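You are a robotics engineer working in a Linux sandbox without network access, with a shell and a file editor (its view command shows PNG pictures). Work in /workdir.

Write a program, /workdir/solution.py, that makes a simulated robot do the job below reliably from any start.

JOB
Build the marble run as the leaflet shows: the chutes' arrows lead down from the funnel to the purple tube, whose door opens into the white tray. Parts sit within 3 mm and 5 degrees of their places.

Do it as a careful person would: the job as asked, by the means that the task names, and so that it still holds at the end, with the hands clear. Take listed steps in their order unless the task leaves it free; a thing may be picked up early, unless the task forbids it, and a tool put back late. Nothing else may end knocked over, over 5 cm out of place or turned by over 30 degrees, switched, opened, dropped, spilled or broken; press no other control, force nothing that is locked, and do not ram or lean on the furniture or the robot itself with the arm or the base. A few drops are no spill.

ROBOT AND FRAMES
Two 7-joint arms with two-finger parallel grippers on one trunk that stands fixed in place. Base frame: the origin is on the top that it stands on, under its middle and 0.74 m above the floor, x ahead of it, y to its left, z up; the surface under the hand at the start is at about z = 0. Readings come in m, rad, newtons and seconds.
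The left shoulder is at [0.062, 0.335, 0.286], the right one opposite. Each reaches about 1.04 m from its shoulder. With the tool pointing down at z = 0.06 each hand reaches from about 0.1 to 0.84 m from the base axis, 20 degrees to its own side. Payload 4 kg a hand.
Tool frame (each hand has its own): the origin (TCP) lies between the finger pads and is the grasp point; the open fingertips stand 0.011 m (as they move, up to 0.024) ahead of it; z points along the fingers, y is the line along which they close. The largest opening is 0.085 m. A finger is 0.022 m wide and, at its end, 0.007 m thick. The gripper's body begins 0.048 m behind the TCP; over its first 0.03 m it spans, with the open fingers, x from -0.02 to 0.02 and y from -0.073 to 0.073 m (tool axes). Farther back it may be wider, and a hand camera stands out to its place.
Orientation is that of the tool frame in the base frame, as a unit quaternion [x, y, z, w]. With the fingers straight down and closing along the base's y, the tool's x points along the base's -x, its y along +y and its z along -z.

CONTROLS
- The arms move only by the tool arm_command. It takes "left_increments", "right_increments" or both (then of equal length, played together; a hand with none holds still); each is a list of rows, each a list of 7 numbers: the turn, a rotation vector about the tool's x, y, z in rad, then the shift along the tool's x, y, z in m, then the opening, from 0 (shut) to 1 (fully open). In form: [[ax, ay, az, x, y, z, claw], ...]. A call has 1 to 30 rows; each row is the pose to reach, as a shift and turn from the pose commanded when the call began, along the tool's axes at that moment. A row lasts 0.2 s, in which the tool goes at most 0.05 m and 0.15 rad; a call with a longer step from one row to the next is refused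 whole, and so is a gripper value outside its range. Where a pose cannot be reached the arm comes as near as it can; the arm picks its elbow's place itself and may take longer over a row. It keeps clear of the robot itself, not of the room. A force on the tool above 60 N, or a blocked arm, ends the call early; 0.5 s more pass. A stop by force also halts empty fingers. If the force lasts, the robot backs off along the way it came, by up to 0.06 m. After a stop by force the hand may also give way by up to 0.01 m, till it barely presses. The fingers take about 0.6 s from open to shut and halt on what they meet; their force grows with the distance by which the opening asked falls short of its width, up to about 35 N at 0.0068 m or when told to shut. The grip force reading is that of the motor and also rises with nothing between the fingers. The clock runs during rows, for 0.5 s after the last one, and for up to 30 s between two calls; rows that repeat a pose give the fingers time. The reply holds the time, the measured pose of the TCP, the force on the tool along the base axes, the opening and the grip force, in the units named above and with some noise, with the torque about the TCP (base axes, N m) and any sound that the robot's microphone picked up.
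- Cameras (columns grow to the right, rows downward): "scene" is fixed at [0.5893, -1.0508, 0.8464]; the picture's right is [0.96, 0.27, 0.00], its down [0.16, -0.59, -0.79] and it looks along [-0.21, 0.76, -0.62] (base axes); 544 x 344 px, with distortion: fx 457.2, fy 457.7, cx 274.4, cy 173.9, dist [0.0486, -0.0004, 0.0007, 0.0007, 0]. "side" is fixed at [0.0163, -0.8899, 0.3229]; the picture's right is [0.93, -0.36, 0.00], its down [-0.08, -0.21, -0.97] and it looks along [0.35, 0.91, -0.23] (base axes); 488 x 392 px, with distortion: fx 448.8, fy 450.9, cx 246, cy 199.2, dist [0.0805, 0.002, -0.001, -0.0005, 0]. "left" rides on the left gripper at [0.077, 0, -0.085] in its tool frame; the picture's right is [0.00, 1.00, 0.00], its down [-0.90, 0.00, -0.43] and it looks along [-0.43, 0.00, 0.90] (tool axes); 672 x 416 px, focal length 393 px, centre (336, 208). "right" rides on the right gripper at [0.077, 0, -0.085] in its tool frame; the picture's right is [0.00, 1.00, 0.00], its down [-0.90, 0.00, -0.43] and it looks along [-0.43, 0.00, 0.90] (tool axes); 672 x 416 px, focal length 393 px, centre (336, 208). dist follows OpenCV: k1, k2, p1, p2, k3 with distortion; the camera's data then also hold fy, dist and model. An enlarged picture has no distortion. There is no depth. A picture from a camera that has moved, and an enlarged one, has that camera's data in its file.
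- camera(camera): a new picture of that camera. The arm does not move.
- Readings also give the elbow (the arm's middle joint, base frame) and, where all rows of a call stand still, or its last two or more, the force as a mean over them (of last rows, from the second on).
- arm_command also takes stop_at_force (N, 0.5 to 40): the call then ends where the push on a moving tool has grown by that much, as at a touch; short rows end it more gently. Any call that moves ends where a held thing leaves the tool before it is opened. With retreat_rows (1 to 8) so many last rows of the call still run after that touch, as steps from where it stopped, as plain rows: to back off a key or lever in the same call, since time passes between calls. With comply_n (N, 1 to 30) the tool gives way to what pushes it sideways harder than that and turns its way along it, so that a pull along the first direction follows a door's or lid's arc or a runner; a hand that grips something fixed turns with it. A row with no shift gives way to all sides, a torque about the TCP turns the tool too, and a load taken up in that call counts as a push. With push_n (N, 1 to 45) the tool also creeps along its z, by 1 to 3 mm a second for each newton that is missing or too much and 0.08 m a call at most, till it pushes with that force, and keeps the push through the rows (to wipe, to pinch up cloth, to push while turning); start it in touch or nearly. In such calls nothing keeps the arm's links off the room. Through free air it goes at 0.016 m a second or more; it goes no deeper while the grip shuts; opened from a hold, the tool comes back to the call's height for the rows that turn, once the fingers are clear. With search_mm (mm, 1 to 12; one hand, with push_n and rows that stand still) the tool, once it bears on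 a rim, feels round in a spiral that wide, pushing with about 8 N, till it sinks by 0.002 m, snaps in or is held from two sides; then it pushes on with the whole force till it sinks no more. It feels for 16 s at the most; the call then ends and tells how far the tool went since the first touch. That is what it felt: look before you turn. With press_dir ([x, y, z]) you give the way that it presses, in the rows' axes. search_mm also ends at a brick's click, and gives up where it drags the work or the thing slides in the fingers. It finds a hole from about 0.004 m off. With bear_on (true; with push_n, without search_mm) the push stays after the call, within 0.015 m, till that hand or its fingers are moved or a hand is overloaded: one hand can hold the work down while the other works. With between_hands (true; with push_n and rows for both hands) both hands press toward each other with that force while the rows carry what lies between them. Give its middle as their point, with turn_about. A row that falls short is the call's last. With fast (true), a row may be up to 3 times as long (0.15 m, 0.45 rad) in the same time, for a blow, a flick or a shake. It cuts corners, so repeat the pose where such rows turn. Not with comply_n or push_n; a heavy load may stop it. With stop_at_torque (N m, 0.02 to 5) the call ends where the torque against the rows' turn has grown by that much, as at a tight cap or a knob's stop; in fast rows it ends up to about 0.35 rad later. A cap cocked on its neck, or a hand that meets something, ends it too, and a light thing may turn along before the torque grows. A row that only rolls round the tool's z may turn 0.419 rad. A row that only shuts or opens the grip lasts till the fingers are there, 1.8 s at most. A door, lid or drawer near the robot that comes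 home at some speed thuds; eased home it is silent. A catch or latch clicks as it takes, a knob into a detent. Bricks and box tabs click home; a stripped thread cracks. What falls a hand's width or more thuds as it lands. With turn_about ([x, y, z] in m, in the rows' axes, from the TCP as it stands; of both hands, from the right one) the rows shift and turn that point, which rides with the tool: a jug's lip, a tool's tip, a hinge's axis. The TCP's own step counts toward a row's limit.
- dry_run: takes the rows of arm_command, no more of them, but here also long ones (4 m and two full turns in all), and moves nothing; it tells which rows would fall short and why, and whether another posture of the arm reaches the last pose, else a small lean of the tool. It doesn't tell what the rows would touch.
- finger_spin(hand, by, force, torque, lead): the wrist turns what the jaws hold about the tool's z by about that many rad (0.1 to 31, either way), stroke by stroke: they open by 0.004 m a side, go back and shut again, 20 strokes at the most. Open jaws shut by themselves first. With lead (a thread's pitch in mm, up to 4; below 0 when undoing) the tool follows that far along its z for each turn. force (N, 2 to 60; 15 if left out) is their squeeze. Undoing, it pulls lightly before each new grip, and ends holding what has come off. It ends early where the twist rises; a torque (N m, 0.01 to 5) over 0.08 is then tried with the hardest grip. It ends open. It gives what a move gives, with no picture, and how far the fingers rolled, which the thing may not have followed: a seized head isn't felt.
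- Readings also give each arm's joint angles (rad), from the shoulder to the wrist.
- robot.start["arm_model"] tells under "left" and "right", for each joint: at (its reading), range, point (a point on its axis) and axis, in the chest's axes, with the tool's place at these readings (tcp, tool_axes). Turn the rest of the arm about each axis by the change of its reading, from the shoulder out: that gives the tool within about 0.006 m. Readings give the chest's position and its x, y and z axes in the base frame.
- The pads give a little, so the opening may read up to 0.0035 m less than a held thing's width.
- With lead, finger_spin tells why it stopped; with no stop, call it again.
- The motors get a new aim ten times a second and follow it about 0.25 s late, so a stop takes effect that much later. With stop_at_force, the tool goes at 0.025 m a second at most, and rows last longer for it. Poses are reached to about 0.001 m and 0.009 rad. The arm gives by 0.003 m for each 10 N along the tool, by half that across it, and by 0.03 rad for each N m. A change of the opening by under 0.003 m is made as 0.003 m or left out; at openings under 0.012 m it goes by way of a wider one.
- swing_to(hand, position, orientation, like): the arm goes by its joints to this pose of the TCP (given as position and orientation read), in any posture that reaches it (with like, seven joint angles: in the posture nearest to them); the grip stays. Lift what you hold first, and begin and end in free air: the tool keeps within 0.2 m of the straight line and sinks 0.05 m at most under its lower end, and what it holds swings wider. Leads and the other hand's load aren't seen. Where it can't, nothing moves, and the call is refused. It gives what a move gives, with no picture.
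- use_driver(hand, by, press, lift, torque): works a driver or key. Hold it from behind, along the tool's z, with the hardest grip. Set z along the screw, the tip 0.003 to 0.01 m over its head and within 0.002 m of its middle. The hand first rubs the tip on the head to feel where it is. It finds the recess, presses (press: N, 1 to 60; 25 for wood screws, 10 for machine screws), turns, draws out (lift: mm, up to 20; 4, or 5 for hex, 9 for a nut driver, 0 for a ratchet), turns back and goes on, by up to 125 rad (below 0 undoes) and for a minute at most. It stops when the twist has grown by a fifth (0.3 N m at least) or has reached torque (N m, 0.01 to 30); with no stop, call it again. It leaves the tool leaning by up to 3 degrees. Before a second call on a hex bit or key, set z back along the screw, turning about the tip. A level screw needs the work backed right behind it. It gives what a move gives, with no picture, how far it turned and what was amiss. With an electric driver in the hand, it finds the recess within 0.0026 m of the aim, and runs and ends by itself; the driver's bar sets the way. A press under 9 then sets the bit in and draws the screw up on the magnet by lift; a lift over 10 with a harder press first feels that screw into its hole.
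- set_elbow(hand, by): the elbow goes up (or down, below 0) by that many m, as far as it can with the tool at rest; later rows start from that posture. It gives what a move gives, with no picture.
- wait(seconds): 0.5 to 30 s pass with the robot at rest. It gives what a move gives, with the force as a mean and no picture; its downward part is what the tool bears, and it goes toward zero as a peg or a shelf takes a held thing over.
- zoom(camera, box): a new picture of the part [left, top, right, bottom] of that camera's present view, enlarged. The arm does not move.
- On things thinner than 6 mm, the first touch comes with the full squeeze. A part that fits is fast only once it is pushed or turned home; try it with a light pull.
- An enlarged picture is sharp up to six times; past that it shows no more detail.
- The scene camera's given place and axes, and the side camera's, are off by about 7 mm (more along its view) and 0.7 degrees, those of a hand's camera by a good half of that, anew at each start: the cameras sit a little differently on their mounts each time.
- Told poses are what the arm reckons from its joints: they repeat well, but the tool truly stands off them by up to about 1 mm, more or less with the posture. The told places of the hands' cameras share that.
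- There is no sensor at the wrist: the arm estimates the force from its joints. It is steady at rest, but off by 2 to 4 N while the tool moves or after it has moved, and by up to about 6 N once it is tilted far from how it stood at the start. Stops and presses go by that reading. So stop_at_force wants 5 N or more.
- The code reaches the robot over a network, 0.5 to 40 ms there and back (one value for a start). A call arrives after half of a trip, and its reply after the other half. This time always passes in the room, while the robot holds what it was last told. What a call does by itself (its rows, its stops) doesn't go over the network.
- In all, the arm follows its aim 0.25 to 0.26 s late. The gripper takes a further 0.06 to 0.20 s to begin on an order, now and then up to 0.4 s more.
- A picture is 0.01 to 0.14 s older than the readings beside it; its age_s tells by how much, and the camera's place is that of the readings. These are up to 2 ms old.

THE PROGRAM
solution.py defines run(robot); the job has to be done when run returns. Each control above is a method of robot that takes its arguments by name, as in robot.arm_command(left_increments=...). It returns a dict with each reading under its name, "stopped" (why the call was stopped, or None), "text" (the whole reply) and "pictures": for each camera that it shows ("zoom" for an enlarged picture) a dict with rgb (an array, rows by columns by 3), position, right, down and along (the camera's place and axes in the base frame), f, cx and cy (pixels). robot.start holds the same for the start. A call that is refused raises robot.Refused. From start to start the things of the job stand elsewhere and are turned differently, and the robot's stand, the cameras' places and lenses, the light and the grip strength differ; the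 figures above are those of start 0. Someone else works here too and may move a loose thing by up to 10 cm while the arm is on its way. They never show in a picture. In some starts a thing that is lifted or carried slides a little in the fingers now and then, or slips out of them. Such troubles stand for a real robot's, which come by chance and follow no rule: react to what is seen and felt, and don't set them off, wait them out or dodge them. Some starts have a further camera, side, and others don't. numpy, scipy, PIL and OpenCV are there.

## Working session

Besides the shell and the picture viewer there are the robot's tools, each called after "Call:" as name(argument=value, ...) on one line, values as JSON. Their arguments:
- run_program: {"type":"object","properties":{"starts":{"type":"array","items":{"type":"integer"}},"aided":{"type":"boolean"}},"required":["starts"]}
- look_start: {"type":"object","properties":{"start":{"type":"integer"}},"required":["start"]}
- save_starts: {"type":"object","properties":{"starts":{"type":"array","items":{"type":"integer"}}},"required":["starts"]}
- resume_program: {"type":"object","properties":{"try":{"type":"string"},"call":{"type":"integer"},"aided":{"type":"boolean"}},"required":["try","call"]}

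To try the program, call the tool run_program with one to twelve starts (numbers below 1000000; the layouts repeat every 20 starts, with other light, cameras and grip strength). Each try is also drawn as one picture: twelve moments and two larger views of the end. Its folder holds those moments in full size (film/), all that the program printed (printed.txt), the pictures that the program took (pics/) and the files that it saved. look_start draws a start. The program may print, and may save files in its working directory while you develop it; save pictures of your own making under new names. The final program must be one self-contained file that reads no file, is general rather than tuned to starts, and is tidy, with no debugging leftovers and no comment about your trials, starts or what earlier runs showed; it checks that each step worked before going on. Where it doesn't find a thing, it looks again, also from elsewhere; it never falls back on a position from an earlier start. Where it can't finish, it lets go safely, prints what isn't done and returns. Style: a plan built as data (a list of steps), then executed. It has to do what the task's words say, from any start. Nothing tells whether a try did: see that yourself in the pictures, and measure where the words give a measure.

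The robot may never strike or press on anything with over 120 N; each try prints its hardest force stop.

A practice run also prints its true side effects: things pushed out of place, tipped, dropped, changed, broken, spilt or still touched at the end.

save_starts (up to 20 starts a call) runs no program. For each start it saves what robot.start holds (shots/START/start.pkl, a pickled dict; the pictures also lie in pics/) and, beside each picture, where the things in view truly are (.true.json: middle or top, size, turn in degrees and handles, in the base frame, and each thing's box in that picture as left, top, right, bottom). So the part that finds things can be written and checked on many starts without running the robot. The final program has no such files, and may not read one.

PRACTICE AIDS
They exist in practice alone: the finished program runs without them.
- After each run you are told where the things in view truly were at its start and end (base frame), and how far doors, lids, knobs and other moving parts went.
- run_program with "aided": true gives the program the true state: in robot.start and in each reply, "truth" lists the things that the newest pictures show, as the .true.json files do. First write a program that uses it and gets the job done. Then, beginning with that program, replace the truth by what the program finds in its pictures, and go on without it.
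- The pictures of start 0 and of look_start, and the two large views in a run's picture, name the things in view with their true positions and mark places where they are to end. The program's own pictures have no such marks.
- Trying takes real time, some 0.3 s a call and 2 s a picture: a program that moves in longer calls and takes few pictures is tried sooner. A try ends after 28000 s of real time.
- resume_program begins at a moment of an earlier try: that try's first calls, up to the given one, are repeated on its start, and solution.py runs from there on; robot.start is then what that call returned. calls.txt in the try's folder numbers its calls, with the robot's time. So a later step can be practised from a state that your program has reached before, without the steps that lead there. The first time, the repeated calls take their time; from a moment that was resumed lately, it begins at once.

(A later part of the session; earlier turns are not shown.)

Call:
run_program(starts=[120,121,122,123,125,128,130,133])

```text
start 120: the program crashed; ended at 19 s after 4 calls; force stops 0; side effects: none; picture: runs/020_start120/film.png
truly, at the start (base frame, m): marble run base middle [0.354, -0.013, 0.015], turned -96.0 degrees; purple exit tube middle [0.337, -0.223, 0.022], turned 144.0 degrees; yellow tube middle [0.283, -0.387, 0.022], turned 30.0 degrees; yellow tube middle [0.247, -0.245, 0.022], turned 3.0 degrees; yellow tube middle [0.292, -0.314, 0.022], turned 137.0 degrees; yellow tube middle [0.183, -0.36, 0.022], turned -132.0 degrees; yellow tube middle [0.429, -0.398, 0.022], turned -126.0 degrees; green chute middle [0.365, 0.195, 0.022], turned -77.0 degrees; blue chute middle [0.136, 0.105, 0.022], turned -79.0 degrees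; orange chute middle [0.443, 0.214, 0.022], turned 88.0 degrees; red chute middle [0.124, -0.13, 0.022], turned -45.0 degrees; teal funnel middle [0.508, -0.338, 0.019], turned -16.0 degrees; pink turret roof middle [0.401, -0.284, 0.019], turned 21.0 degrees; pink turret roof middle [0.438, -0.223, 0.019], turned -100.0 degrees; marble run leaflet middle [0.654, -0.004, 0.133], turned -93.0 degrees; jupiter ball middle [0.421, -0.475, 0.052], turned -170.0 degrees
truly, at the end (base frame, m): marble run base middle [0.354, -0.013, 0.015], turned -96.0 degrees; purple exit tube middle [0.337, -0.223, 0.022], turned 144.0 degrees; yellow tube middle [0.283, -0.387, 0.022], turned 30.0 degrees; yellow tube middle [0.247, -0.245, 0.022], turned 3.0 degrees; yellow tube middle [0.292, -0.314, 0.022], turned 137.0 degrees; yellow tube middle [0.183, -0.36, 0.022], turned -132.0 degrees; yellow tube middle [0.429, -0.398, 0.022], turned -126.0 degrees; green chute middle [0.365, 0.195, 0.022], turned -77.0 degrees; blue chute middle [0.136, 0.105, 0.022], turned -79.0 degrees; orange chute middle [0.443, 0.214, 0.022], turned 88.0 degrees; red chute middle [0.124, -0.13, 0.022], turned -45.0 degrees; teal funnel middle [0.508, -0.338, 0.019], turned -16.0 degrees; pink turret roof middle [0.401, -0.284, 0.019], turned 21.0 degrees; pink turret roof middle [0.438, -0.223, 0.019], turned -100.0 degrees; jupiter ball middle [0.421, -0.475, 0.052], turned -170.0 degrees; uranus ball middle [0.273, -0.473, 0.043], turned 150.0 degrees
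Traceback (most recent call last):
  File "solution.py", line 1893, in run
    try: _run(_Robot(robot))
         ~~~~^^^^^^^^^^^^^^^
  File "solution.py", line 1800, in run
    builder.prepare()
    ~~~~~~~~~~~~~~~^^
  File "solution.py", line 1766, in prepare
    return self.get_bearings()
           ~~~~~~~~~~~~~~~~~^^
  File "solution.py", line 1820, in new
    try: r = old(self, *a, **k)
             ~~~^^^^^^^^^^^^^^^
  File "solution.py", line 1192, in get_bearings
    views = list(self.pictures(SURVEY))
  File "solution.py", line 1112, in pictures
    self.travel(arm, pose(pointing(0, tilt), (x, arm.sign * min(aside, self.room[arm] - 0.17), z)))
    ~~~~~~~~~~~^^^^^^^^^^^^^^^^^^^^^^^^^^^^^^^^^^^^^^^^^^^^^^^^^^^^^^^^^^^^^^^^^^^^^^^^^^^^^^^^^^^^
  File "solution.py", line 1063, in travel
    self.fly(arm, target)
    ~~~~~~~~^^^^^^^^^^^^^
  File "solution.py", line 1820, in new
    try: r = old(self, *a, **k)
             ~~~^^^^^^^^^^^^^^^
  File "solution.py", line 1087, in fly
    stopped = arm.move(*self.flight(arm, target), target, rest=1)
                        ~~~~~~~~~~~^^^^^^^^^^^^^
  File "solution.py", line 1073, in flight
    floor = np.where(self.beside_tower(swept) < 0.025, over_tower, CARRY)
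                     ~~~~~~~~~~~~~~~~~^^^^^^^
  File "solution.py", line 1005, in beside_tower
    columns = apply(self.base.pose, BASE.axes)[:, :2]
                    ^^^^^^^^^^^^^^
AttributeError: 'NoneType' object has no attribute 'pose'

start 121: the program crashed; ended at 19 s after 4 calls; force stops 0; side effects: none; picture: runs/020_start121/film.png
truly, at the start (base frame, m): marble run base middle [0.387, -0.061, 0.015], turned -85.0 degrees; purple exit tube middle [0.264, -0.388, 0.022], turned 153.0 degrees; yellow tube middle [0.202, -0.241, 0.022], turned -6.0 degrees; yellow tube middle [0.374, -0.347, 0.022], turned -41.0 degrees; yellow tube middle [0.293, -0.289, 0.022], turned 161.0 degrees; yellow tube middle [0.335, -0.192, 0.022], turned -76.0 degrees; yellow tube middle [0.437, -0.271, 0.022], turned 157.0 degrees; green chute middle [0.192, -0.019, 0.022], turned 82.0 degrees; blue chute middle [0.152, 0.147, 0.022], turned -103.0 degrees; orange chute middle [0.442, 0.198, 0.022], turned 71.0 degrees; red chute middle [0.307, 0.185, 0.022], turned 60.0 degrees; teal funnel middle [0.144, -0.157, 0.019], turned -21.0 degrees; pink turret roof middle [0.516, -0.446, 0.019], turned -163.0 degrees; pink turret roof middle [0.416, -0.205, 0.019], turned -114.0 degrees; marble run leaflet middle [0.658, -0.049, 0.133], turned -93.0 degrees; jupiter ball middle [0.421, -0.525, 0.052], turned -170.0 degrees
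truly, at the end (base frame, m): marble run base middle [0.387, -0.061, 0.015], turned -85.0 degrees; purple exit tube middle [0.264, -0.388, 0.022], turned 153.0 degrees; yellow tube middle [0.202, -0.241, 0.022], turned -6.0 degrees; yellow tube middle [0.374, -0.347, 0.022], turned -41.0 degrees; yellow tube middle [0.293, -0.289, 0.022], turned 161.0 degrees; yellow tube middle [0.335, -0.192, 0.022], turned -76.0 degrees; yellow tube middle [0.437, -0.271, 0.022], turned 157.0 degrees; green chute middle [0.192, -0.019, 0.022], turned 82.0 degrees; blue chute middle [0.152, 0.147, 0.022], turned -103.0 degrees; orange chute middle [0.442, 0.198, 0.022], turned 71.0 degrees; red chute middle [0.307, 0.185, 0.022], turned 60.0 degrees; teal funnel middle [0.144, -0.157, 0.019], turned -21.0 degrees; pink turret roof middle [0.516, -0.446, 0.019], turned -163.0 degrees; pink turret roof middle [0.416, -0.205, 0.019], turned -114.0 degrees; jupiter ball middle [0.421, -0.525, 0.052], turned -170.0 degrees; blue marble middle [0.608, -0.33, 0.017], turned 90.0 degrees
Traceback (most recent call last):
  File "solution.py", line 1893, in run
    try: _run(_Robot(robot))
         ~~~~^^^^^^^^^^^^^^^
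  File "solution.py", line 1800, in run
    builder.prepare()
    ~~~~~~~~~~~~~~~^^
  File "solution.py", line 1766, in prepare
    return self.get_bearings()
           ~~~~~~~~~~~~~~~~~^^
  File "solution.py", line 1820, in new
    try: r = old(self, *a, **k)
             ~~~^^^^^^^^^^^^^^^
  File "solution.py", line 1192, in get_bearings
    views = list(self.pictures(SURVEY))
  File "solution.py", line 1112, in pictures
    self.travel(arm, pose(pointing(0, tilt), (x, arm.sign * min(aside, self.room[arm] - 0.17), z)))
    ~~~~~~~~~~~^^^^^^^^^^^^^^^^^^^^^^^^^^^^^^^^^^^^^^^^^^^^^^^^^^^^^^^^^^^^^^^^^^^^^^^^^^^^^^^^^^^^
  File "solution.py", line 1063, in travel
    self.fly(arm, target)
    ~~~~~~~~^^^^^^^^^^^^^
  File "solution.py", line 1820, in new
    try: r = old(self, *a, **k)
             ~~~^^^^^^^^^^^^^^^
  File "solution.py", line 1087, in fly
    stopped = arm.move(*self.flight(arm, target), target, rest=1)
                        ~~~~~~~~~~~^^^^^^^^^^^^^
  File "solution.py", line 1073, in flight
    floor = np.where(self.beside_tower(swept) < 0.025, over_tower, CARRY)
                     ~~~~~~~~~~~~~~~~~^^^^^^^
  File "solution.py", line 1005, in beside_tower
    columns = apply(self.base.pose, BASE.axes)[:, :2]
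                    ^^^^^^^^^^^^^^
AttributeError: 'NoneType' object has no attribute 'pose'

start 122: the program crashed; ended at 20 s after 4 calls; force stops 0; side effects: none; picture: runs/020_start122/film.png
truly, at the start (base frame, m): marble run base middle [0.374, -0.129, 0.015], turned -88.0 degrees; purple exit tube middle [0.443, -0.328, 0.022], turned -3.0 degrees; yellow tube middle [0.222, -0.289, 0.022], turned -27.0 degrees; yellow tube middle [0.201, -0.09, 0.022], turned 87.0 degrees; yellow tube middle [0.55, -0.354, 0.022], turned 57.0 degrees; yellow tube middle [0.145, -0.179, 0.022], turned -44.0 degrees; yellow tube middle [0.41, -0.411, 0.022], turned 44.0 degrees; green chute middle [0.403, 0.131, 0.022], turned -90.0 degrees; blue chute middle [0.133, 0.149, 0.022], turned -10.0 degrees; orange chute middle [0.507, 0.08, 0.022], turned 97.0 degrees; red chute middle [0.171, -0.019, 0.022], turned 10.0 degrees; teal funnel middle [0.329, -0.442, 0.019], turned 10.0 degrees; pink turret roof middle [0.502, -0.258, 0.019], turned 123.0 degrees; pink turret roof middle [0.339, -0.304, 0.019], turned -159.0 degrees; marble run leaflet middle [0.676, -0.056, 0.133], turned -90.0 degrees; jupiter ball middle [0.421, -0.575, 0.052], turned -170.0 degrees
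truly, at the end (base frame, m): marble run base middle [0.374, -0.129, 0.015], turned -88.0 degrees; purple exit tube middle [0.443, -0.328, 0.022], turned -3.0 degrees; yellow tube middle [0.222, -0.289, 0.022], turned -27.0 degrees; yellow tube middle [0.201, -0.09, 0.022], turned 87.0 degrees; yellow tube middle [0.55, -0.354, 0.022], turned 57.0 degrees; yellow tube middle [0.145, -0.179, 0.022], turned -44.0 degrees; yellow tube middle [0.41, -0.411, 0.022], turned 44.0 degrees; green chute middle [0.403, 0.131, 0.022], turned -90.0 degrees; blue chute middle [0.133, 0.149, 0.022], turned -10.0 degrees; orange chute middle [0.507, 0.08, 0.022], turned 97.0 degrees; red chute middle [0.171, -0.019, 0.022], turned 10.0 degrees; teal funnel middle [0.329, -0.442, 0.019], turned 10.0 degrees; pink turret roof middle [0.502, -0.258, 0.019], turned 123.0 degrees; pink turret roof middle [0.339, -0.304, 0.019], turned -159.0 degrees; blue marble middle [0.608, -0.38, 0.017], turned 90.0 degrees
Traceback (most recent call last):
  File "solution.py", line 1893, in run
    try: _run(_Robot(robot))
         ~~~~^^^^^^^^^^^^^^^
  File "solution.py", line 1800, in run
    builder.prepare()
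    ~~~~~~~~~~~~~~~^^
  File "solution.py", line 1766, in prepare
    return self.get_bearings()
           ~~~~~~~~~~~~~~~~~^^
  File "solution.py", line 1820, in new
    try: r = old(self, *a, **k)
             ~~~^^^^^^^^^^^^^^^
  File "solution.py", line 1192, in get_bearings
    views = list(self.pictures(SURVEY))
  File "solution.py", line 1112, in pictures
    self.travel(arm, pose(pointing(0, tilt), (x, arm.sign * min(aside, self.room[arm] - 0.17), z)))
    ~~~~~~~~~~~^^^^^^^^^^^^^^^^^^^^^^^^^^^^^^^^^^^^^^^^^^^^^^^^^^^^^^^^^^^^^^^^^^^^^^^^^^^^^^^^^^^^
  File "solution.py", line 1063, in travel
    self.fly(arm, target)
    ~~~~~~~~^^^^^^^^^^^^^
  File "solution.py", line 1820, in new
    try: r = old(self, *a, **k)
             ~~~^^^^^^^^^^^^^^^
  File "solution.py", line 1087, in fly
    stopped = arm.move(*self.flight(arm, target), target, rest=1)
                        ~~~~~~~~~~~^^^^^^^^^^^^^
  File "solution.py", line 1073, in flight
    floor = np.where(self.beside_tower(swept) < 0.025, over_tower, CARRY)
                     ~~~~~~~~~~~~~~~~~^^^^^^^
  File "solution.py", line 1005, in beside_tower
    columns = apply(self.base.pose, BASE.axes)[:, :2]
                    ^^^^^^^^^^^^^^
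AttributeError: 'NoneType' object has no attribute 'pose'

start 123: the program crashed; ended at 20 s after 4 calls; force stops 0; side effects: none; picture: runs/020_start123/film.png
truly, at the start (base frame, m): marble run base middle [0.403, 0.073, 0.015], turned -85.0 degrees; purple exit tube middle [0.414, -0.21, 0.022], turned 9.0 degrees; yellow tube middle [0.53, -0.104, 0.022], turned 79.0 degrees; yellow tube middle [0.252, -0.185, 0.022], turned -93.0 degrees; yellow tube middle [0.393, -0.271, 0.022], turned -94.0 degrees; yellow tube middle [0.311, -0.188, 0.022], turned -13.0 degrees; yellow tube middle [0.304, -0.104, 0.022], turned -158.0 degrees; green chute middle [0.402, 0.35, 0.022], turned 80.0 degrees; blue chute middle [0.182, 0.104, 0.022], turned -86.0 degrees; orange chute middle [0.498, 0.301, 0.022], turned 102.0 degrees; red chute middle [0.201, 0.286, 0.022], turned -96.0 degrees; teal funnel middle [0.126, -0.219, 0.019], turned -4.0 degrees; pink turret roof middle [0.383, -0.114, 0.019], turned 88.0 degrees; pink turret roof middle [0.542, -0.274, 0.019], turned -95.0 degrees; marble run leaflet middle [0.674, 0.12, 0.133], turned -87.0 degrees; jupiter ball middle [0.421, -0.375, 0.052], turned -170.0 degrees
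truly, at the end (base frame, m): marble run base middle [0.403, 0.073, 0.015], turned -85.0 degrees; purple exit tube middle [0.414, -0.21, 0.022], turned 9.0 degrees; yellow tube middle [0.53, -0.104, 0.022], turned 79.0 degrees; yellow tube middle [0.252, -0.185, 0.022], turned -93.0 degrees; yellow tube middle [0.393, -0.271, 0.022], turned -94.0 degrees; yellow tube middle [0.311, -0.188, 0.022], turned -13.0 degrees; yellow tube middle [0.304, -0.104, 0.022], turned -158.0 degrees; green chute middle [0.402, 0.35, 0.022], turned 80.0 degrees; blue chute middle [0.182, 0.104, 0.022], turned -86.0 degrees; orange chute middle [0.498, 0.301, 0.022], turned 102.0 degrees; red chute middle [0.201, 0.286, 0.022], turned -96.0 degrees; teal funnel middle [0.126, -0.219, 0.019], turned -4.0 degrees; pink turret roof middle [0.383, -0.114, 0.019], turned 88.0 degrees; pink turret roof middle [0.542, -0.274, 0.019], turned -95.0 degrees; jupiter ball middle [0.421, -0.375, 0.052], turned -170.0 degrees; uranus ball middle [0.273, -0.373, 0.043], turned 150.0 degrees
Traceback (most recent call last):
  File "solution.py", line 1893, in run
    try: _run(_Robot(robot))
         ~~~~^^^^^^^^^^^^^^^
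  File "solution.py", line 1800, in run
    builder.prepare()
    ~~~~~~~~~~~~~~~^^
  File "solution.py", line 1766, in prepare
    return self.get_bearings()
           ~~~~~~~~~~~~~~~~~^^
  File "solution.py", line 1820, in new
    try: r = old(self, *a, **k)
             ~~~^^^^^^^^^^^^^^^
  File "solution.py", line 1192, in get_bearings
    views = list(self.pictures(SURVEY))
  File "solution.py", line 1112, in pictures
    self.travel(arm, pose(pointing(0, tilt), (x, arm.sign * min(aside, self.room[arm] - 0.17), z)))
    ~~~~~~~~~~~^^^^^^^^^^^^^^^^^^^^^^^^^^^^^^^^^^^^^^^^^^^^^^^^^^^^^^^^^^^^^^^^^^^^^^^^^^^^^^^^^^^^
  File "solution.py", line 1063, in travel
    self.fly(arm, target)
    ~~~~~~~~^^^^^^^^^^^^^
  File "solution.py", line 1820, in new
    try: r = old(self, *a, **k)
             ~~~^^^^^^^^^^^^^^^
  File "solution.py", line 1087, in fly
    stopped = arm.move(*self.flight(arm, target), target, rest=1)
                        ~~~~~~~~~~~^^^^^^^^^^^^^
  File "solution.py", line 1073, in flight
    floor = np.where(self.beside_tower(swept) < 0.025, over_tower, CARRY)
                     ~~~~~~~~~~~~~~~~~^^^^^^^
  File "solution.py", line 1005, in beside_tower
    columns = apply(self.base.pose, BASE.axes)[:, :2]
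                    ^^^^^^^^^^^^^^
AttributeError: 'NoneType' object has no attribute 'pose'

start 125: the program crashed; ended at 19 s after 4 calls; force stops 0; side effects: none; picture: runs/020_start125/film.png
truly, at the start (base frame, m): marble run base middle [0.286, 0.147, 0.015], turned -92.0 degrees; purple exit tube middle [0.251, -0.162, 0.022], turned 22.0 degrees; yellow tube middle [0.211, 0.292, 0.022], turned -44.0 degrees; yellow tube middle [0.117, 0.009, 0.022], turned 76.0 degrees; yellow tube middle [0.309, 0.019, 0.022], turned -175.0 degrees; yellow tube middle [0.204, -0.086, 0.022], turned 38.0 degrees; yellow tube middle [0.47, -0.198, 0.022], turned -107.0 degrees; green chute middle [0.312, 0.387, 0.022], turned -102.0 degrees; blue chute middle [0.168, 0.41, 0.022], turned -105.0 degrees; orange chute middle [0.393, 0.36, 0.022], turned 100.0 degrees; red chute middle [0.094, 0.133, 0.022], turned -89.0 degrees; teal funnel middle [0.095, -0.22, 0.019], turned -144.0 degrees; pink turret roof middle [0.377, -0.058, 0.019], turned 148.0 degrees; pink turret roof middle [0.247, -0.012, 0.019], turned -148.0 degrees; marble run leaflet middle [0.594, 0.198, 0.133], turned -87.0 degrees; blue marble middle [0.558, -0.13, 0.017], turned 90.0 degrees
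truly, at the end (base frame, m): marble run base middle [0.286, 0.147, 0.015], turned -92.0 degrees; purple exit tube middle [0.251, -0.162, 0.022], turned 22.0 degrees; yellow tube middle [0.211, 0.292, 0.022], turned -44.0 degrees; yellow tube middle [0.117, 0.009, 0.022], turned 76.0 degrees; yellow tube middle [0.309, 0.019, 0.022], turned -175.0 degrees; yellow tube middle [0.204, -0.086, 0.022], turned 38.0 degrees; yellow tube middle [0.47, -0.198, 0.022], turned -107.0 degrees; green chute middle [0.312, 0.387, 0.022], turned -102.0 degrees; blue chute middle [0.168, 0.41, 0.022], turned -105.0 degrees; orange chute middle [0.393, 0.36, 0.022], turned 100.0 degrees; red chute middle [0.094, 0.133, 0.022], turned -89.0 degrees; teal funnel middle [0.095, -0.22, 0.019], turned -144.0 degrees; pink turret roof middle [0.377, -0.058, 0.019], turned 148.0 degrees; pink turret roof middle [0.247, -0.012, 0.019], turned -148.0 degrees; jupiter ball middle [0.371, -0.325, 0.052], turned -170.0 degrees; marble run leaflet middle [0.594, 0.198, 0.133], turned -87.0 degrees
Traceback (most recent call last):
  File "solution.py", line 1893, in run
    try: _run(_Robot(robot))
         ~~~~^^^^^^^^^^^^^^^
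  File "solution.py", line 1800, in run
    builder.prepare()
    ~~~~~~~~~~~~~~~^^
  File "solution.py", line 1766, in prepare
    return self.get_bearings()
           ~~~~~~~~~~~~~~~~~^^
  File "solution.py", line 1820, in new
    try: r = old(self, *a, **k)
             ~~~^^^^^^^^^^^^^^^
  File "solution.py", line 1192, in get_bearings
    views = list(self.pictures(SURVEY))
  File "solution.py", line 1112, in pictures
    self.travel(arm, pose(pointing(0, tilt), (x, arm.sign * min(aside, self.room[arm] - 0.17), z)))
    ~~~~~~~~~~~^^^^^^^^^^^^^^^^^^^^^^^^^^^^^^^^^^^^^^^^^^^^^^^^^^^^^^^^^^^^^^^^^^^^^^^^^^^^^^^^^^^^
  File "solution.py", line 1063, in travel
    self.fly(arm, target)
    ~~~~~~~~^^^^^^^^^^^^^
  File "solution.py", line 1820, in new
    try: r = old(self, *a, **k)
             ~~~^^^^^^^^^^^^^^^
  File "solution.py", line 1087, in fly
    stopped = arm.move(*self.flight(arm, target), target, rest=1)
                        ~~~~~~~~~~~^^^^^^^^^^^^^
  File "solution.py", line 1073, in flight
    floor = np.where(self.beside_tower(swept) < 0.025, over_tower, CARRY)
                     ~~~~~~~~~~~~~~~~~^^^^^^^
  File "solution.py", line 1005, in beside_tower
    columns = apply(self.base.pose, BASE.axes)[:, :2]
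                    ^^^^^^^^^^^^^^
AttributeError: 'NoneType' object has no attribute 'pose'

start 128: the program crashed; ended at 20 s after 4 calls; force stops 0; side effects: none; picture: runs/020_start128/film.png
truly, at the start (base frame, m): marble run base middle [0.313, 0.025, 0.015], turned 178.0 degrees; purple exit tube middle [0.299, -0.177, 0.022], turned -73.0 degrees; yellow tube middle [0.225, -0.24, 0.022], turned 125.0 degrees; yellow tube middle [0.089, -0.006, 0.022], turned -107.0 degrees; yellow tube middle [0.391, -0.163, 0.022], turned 110.0 degrees; yellow tube middle [0.133, -0.106, 0.022], turned 76.0 degrees; yellow tube middle [0.448, -0.075, 0.022], turned -152.0 degrees; green chute middle [0.408, 0.346, 0.022], turned -82.0 degrees; blue chute middle [0.21, 0.299, 0.022], turned -139.0 degrees; orange chute middle [0.479, 0.139, 0.022], turned -93.0 degrees; red chute middle [0.34, 0.308, 0.022], turned 92.0 degrees; teal funnel middle [0.493, -0.283, 0.019], turned 27.0 degrees; pink turret roof middle [0.522, -0.02, 0.019], turned -25.0 degrees; pink turret roof middle [0.133, -0.236, 0.019], turned -1.0 degrees; jupiter ball middle [0.421, -0.375, 0.052], turned -170.0 degrees; green marble middle [0.608, -0.21, 0.017], turned 90.0 degrees
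truly, at the end (base frame, m): marble run base middle [0.313, 0.025, 0.015], turned 178.0 degrees; purple exit tube middle [0.299, -0.177, 0.022], turned -73.0 degrees; yellow tube middle [0.225, -0.24, 0.022], turned 125.0 degrees; yellow tube middle [0.089, -0.006, 0.022], turned -107.0 degrees; yellow tube middle [0.391, -0.163, 0.022], turned 110.0 degrees; yellow tube middle [0.133, -0.106, 0.022], turned 76.0 degrees; yellow tube middle [0.448, -0.075, 0.022], turned -152.0 degrees; green chute middle [0.408, 0.346, 0.022], turned -82.0 degrees; blue chute middle [0.21, 0.299, 0.022], turned -139.0 degrees; orange chute middle [0.479, 0.139, 0.022], turned -93.0 degrees; red chute middle [0.34, 0.308, 0.022], turned 92.0 degrees; teal funnel middle [0.493, -0.283, 0.019], turned 27.0 degrees; pink turret roof middle [0.522, -0.02, 0.019], turned -25.0 degrees; pink turret roof middle [0.133, -0.236, 0.019], turned -1.0 degrees; jupiter ball middle [0.421, -0.375, 0.052], turned -170.0 degrees; uranus ball middle [0.273, -0.373, 0.043], turned 150.0 degrees
Traceback (most recent call last):
  File "solution.py", line 1893, in run
    try: _run(_Robot(robot))
         ~~~~^^^^^^^^^^^^^^^
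  File "solution.py", line 1800, in run
    builder.prepare()
    ~~~~~~~~~~~~~~~^^
  File "solution.py", line 1766, in prepare
    return self.get_bearings()
           ~~~~~~~~~~~~~~~~~^^
  File "solution.py", line 1820, in new
    try: r = old(self, *a, **k)
             ~~~^^^^^^^^^^^^^^^
  File "solution.py", line 1192, in get_bearings
    views = list(self.pictures(SURVEY))
  File "solution.py", line 1112, in pictures
    self.travel(arm, pose(pointing(0, tilt), (x, arm.sign * min(aside, self.room[arm] - 0.17), z)))
    ~~~~~~~~~~~^^^^^^^^^^^^^^^^^^^^^^^^^^^^^^^^^^^^^^^^^^^^^^^^^^^^^^^^^^^^^^^^^^^^^^^^^^^^^^^^^^^^
  File "solution.py", line 1063, in travel
    self.fly(arm, target)
    ~~~~~~~~^^^^^^^^^^^^^
  File "solution.py", line 1820, in new
    try: r = old(self, *a, **k)
             ~~~^^^^^^^^^^^^^^^
  File "solution.py", line 1087, in fly
    stopped = arm.move(*self.flight(arm, target), target, rest=1)
                        ~~~~~~~~~~~^^^^^^^^^^^^^
  File "solution.py", line 1073, in flight
    floor = np.where(self.beside_tower(swept) < 0.025, over_tower, CARRY)
                     ~~~~~~~~~~~~~~~~~^^^^^^^
  File "solution.py", line 1005, in beside_tower
    columns = apply(self.base.pose, BASE.axes)[:, :2]
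                    ^^^^^^^^^^^^^^
AttributeError: 'NoneType' object has no attribute 'pose'

start 130: the program crashed; ended at 20 s after 4 calls; force stops 0; side effects: none; picture: runs/020_start130/film.png
truly, at the start (base frame, m): marble run base middle [0.403, 0.071, 0.015], turned -90.0 degrees; purple exit tube middle [0.159, -0.094, 0.022], turned 35.0 degrees; yellow tube middle [0.299, -0.212, 0.022], turned 107.0 degrees; yellow tube middle [0.467, -0.073, 0.022], turned 9.0 degrees; yellow tube middle [0.354, -0.112, 0.022], turned -145.0 degrees; yellow tube middle [0.392, -0.179, 0.022], turned 89.0 degrees; yellow tube middle [0.206, -0.207, 0.022], turned -40.0 degrees; green chute middle [0.394, 0.255, 0.022], turned -84.0 degrees; blue chute middle [0.091, 0.132, 0.022], turned 128.0 degrees; orange chute middle [0.474, 0.287, 0.022], turned 94.0 degrees; red chute middle [0.258, 0.252, 0.022], turned 93.0 degrees; teal funnel middle [0.112, 0.007, 0.019], turned -166.0 degrees; pink turret roof middle [0.249, -0.285, 0.019], turned 39.0 degrees; pink turret roof middle [0.283, -0.137, 0.019], turned 18.0 degrees; jupiter ball middle [0.421, -0.375, 0.052], turned -170.0 degrees; red marble middle [0.608, -0.24, 0.017], turned 90.0 degrees
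truly, at the end (base frame, m): marble run base middle [0.403, 0.071, 0.015], turned -90.0 degrees; purple exit tube middle [0.159, -0.094, 0.022], turned 35.0 degrees; yellow tube middle [0.299, -0.212, 0.022], turned 107.0 degrees; yellow tube middle [0.467, -0.073, 0.022], turned 9.0 degrees; yellow tube middle [0.354, -0.112, 0.022], turned -145.0 degrees; yellow tube middle [0.392, -0.179, 0.022], turned 89.0 degrees; yellow tube middle [0.206, -0.207, 0.022], turned -40.0 degrees; green chute middle [0.394, 0.255, 0.022], turned -84.0 degrees; blue chute middle [0.091, 0.132, 0.022], turned 128.0 degrees; orange chute middle [0.474, 0.287, 0.022], turned 94.0 degrees; red chute middle [0.258, 0.252, 0.022], turned 93.0 degrees; teal funnel middle [0.112, 0.007, 0.019], turned -166.0 degrees; pink turret roof middle [0.249, -0.285, 0.019], turned 39.0 degrees; pink turret roof middle [0.283, -0.137, 0.019], turned 18.0 degrees; jupiter ball middle [0.421, -0.375, 0.052], turned -170.0 degrees; uranus ball middle [0.273, -0.373, 0.043], turned 150.0 degrees
Traceback (most recent call last):
  File "solution.py", line 1893, in run
    try: _run(_Robot(robot))
         ~~~~^^^^^^^^^^^^^^^
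  File "solution.py", line 1800, in run
    builder.prepare()
    ~~~~~~~~~~~~~~~^^
  File "solution.py", line 1766, in prepare
    return self.get_bearings()
           ~~~~~~~~~~~~~~~~~^^
  File "solution.py", line 1820, in new
    try: r = old(self, *a, **k)
             ~~~^^^^^^^^^^^^^^^
  File "solution.py", line 1192, in get_bearings
    views = list(self.pictures(SURVEY))
  File "solution.py", line 1112, in pictures
    self.travel(arm, pose(pointing(0, tilt), (x, arm.sign * min(aside, self.room[arm] - 0.17), z)))
    ~~~~~~~~~~~^^^^^^^^^^^^^^^^^^^^^^^^^^^^^^^^^^^^^^^^^^^^^^^^^^^^^^^^^^^^^^^^^^^^^^^^^^^^^^^^^^^^
  File "solution.py", line 1063, in travel
    self.fly(arm, target)
    ~~~~~~~~^^^^^^^^^^^^^
  File "solution.py", line 1820, in new
    try: r = old(self, *a, **k)
             ~~~^^^^^^^^^^^^^^^
  File "solution.py", line 1087, in fly
    stopped = arm.move(*self.flight(arm, target), target, rest=1)
                        ~~~~~~~~~~~^^^^^^^^^^^^^
  File "solution.py", line 1073, in flight
    floor = np.where(self.beside_tower(swept) < 0.025, over_tower, CARRY)
                     ~~~~~~~~~~~~~~~~~^^^^^^^
  File "solution.py", line 1005, in beside_tower
    columns = apply(self.base.pose, BASE.axes)[:, :2]
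                    ^^^^^^^^^^^^^^
AttributeError: 'NoneType' object has no attribute 'pose'

start 133: the program crashed; ended at 18 s after 4 calls; force stops 0; side effects: none; picture: runs/020_start133/film.png
truly, at the start (base frame, m): marble run base middle [0.371, -0.064, 0.015], turned -80.0 degrees; purple exit tube middle [0.542, -0.311, 0.022], turned -54.0 degrees; yellow tube middle [0.433, -0.298, 0.022], turned 12.0 degrees; yellow tube middle [0.283, -0.295, 0.022], turned -103.0 degrees; yellow tube middle [0.189, 0.014, 0.022], turned 116.0 degrees; yellow tube middle [0.401, -0.217, 0.022], turned -130.0 degrees; yellow tube middle [0.214, -0.299, 0.022], turned -86.0 degrees; green chute middle [0.385, 0.201, 0.022], turned -90.0 degrees; blue chute middle [0.267, 0.148, 0.022], turned 97.0 degrees; orange chute middle [0.448, 0.128, 0.022], turned 93.0 degrees; red chute middle [0.331, 0.182, 0.022], turned 90.0 degrees; teal funnel middle [0.187, -0.198, 0.019], turned -141.0 degrees; pink turret roof middle [0.122, -0.092, 0.019], turned 117.0 degrees; pink turret roof middle [0.401, -0.37, 0.019], turned 48.0 degrees; jupiter ball middle [0.421, -0.475, 0.052], turned -170.0 degrees; marble run leaflet middle [0.652, 0.055, 0.133], turned -93.0 degrees
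truly, at the end (base frame, m): marble run base middle [0.371, -0.064, 0.015], turned -80.0 degrees; purple exit tube middle [0.542, -0.311, 0.022], turned -54.0 degrees; yellow tube middle [0.433, -0.298, 0.022], turned 12.0 degrees; yellow tube middle [0.283, -0.295, 0.022], turned -103.0 degrees; yellow tube middle [0.189, 0.014, 0.022], turned 116.0 degrees; yellow tube middle [0.401, -0.217, 0.022], turned -130.0 degrees; yellow tube middle [0.214, -0.299, 0.022], turned -86.0 degrees; green chute middle [0.385, 0.201, 0.022], turned -90.0 degrees; blue chute middle [0.267, 0.148, 0.022], turned 97.0 degrees; orange chute middle [0.448, 0.128, 0.022], turned 93.0 degrees; red chute middle [0.331, 0.182, 0.022], turned 90.0 degrees; teal funnel middle [0.187, -0.198, 0.019], turned -141.0 degrees; pink turret roof middle [0.122, -0.092, 0.019], turned 117.0 degrees; pink turret roof middle [0.401, -0.37, 0.019], turned 48.0 degrees; jupiter ball middle [0.421, -0.475, 0.052], turned -170.0 degrees; uranus ball middle [0.273, -0.473, 0.043], turned 150.0 degrees
Traceback (most recent call last):
  File "solution.py", line 1893, in run
    try: _run(_Robot(robot))
         ~~~~^^^^^^^^^^^^^^^
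  File "solution.py", line 1800, in run
    builder.prepare()
    ~~~~~~~~~~~~~~~^^
  File "solution.py", line 1766, in prepare
    return self.get_bearings()
           ~~~~~~~~~~~~~~~~~^^
  File "solution.py", line 1820, in new
    try: r = old(self, *a, **k)
             ~~~^^^^^^^^^^^^^^^
  File "solution.py", line 1192, in get_bearings
    views = list(self.pictures(SURVEY))
  File "solution.py", line 1112, in pictures
    self.travel(arm, pose(pointing(0, tilt), (x, arm.sign * min(aside, self.room[arm] - 0.17), z)))
    ~~~~~~~~~~~^^^^^^^^^^^^^^^^^^^^^^^^^^^^^^^^^^^^^^^^^^^^^^^^^^^^^^^^^^^^^^^^^^^^^^^^^^^^^^^^^^^^
  File "solution.py", line 1063, in travel
    self.fly(arm, target)
    ~~~~~~~~^^^^^^^^^^^^^
  File "solution.py", line 1820, in new
    try: r = old(self, *a, **k)
             ~~~^^^^^^^^^^^^^^^
  File "solution.py", line 1087, in fly
    stopped = arm.move(*self.flight(arm, target), target, rest=1)
                        ~~~~~~~~~~~^^^^^^^^^^^^^
  File "solution.py", line 1073, in flight
    floor = np.where(self.beside_tower(swept) < 0.025, over_tower, CARRY)
                     ~~~~~~~~~~~~~~~~~^^^^^^^
  File "solution.py", line 1005, in beside_tower
    columns = apply(self.base.pose, BASE.axes)[:, :2]
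                    ^^^^^^^^^^^^^^
AttributeError: 'NoneType' object has no attribute 'pose'
```

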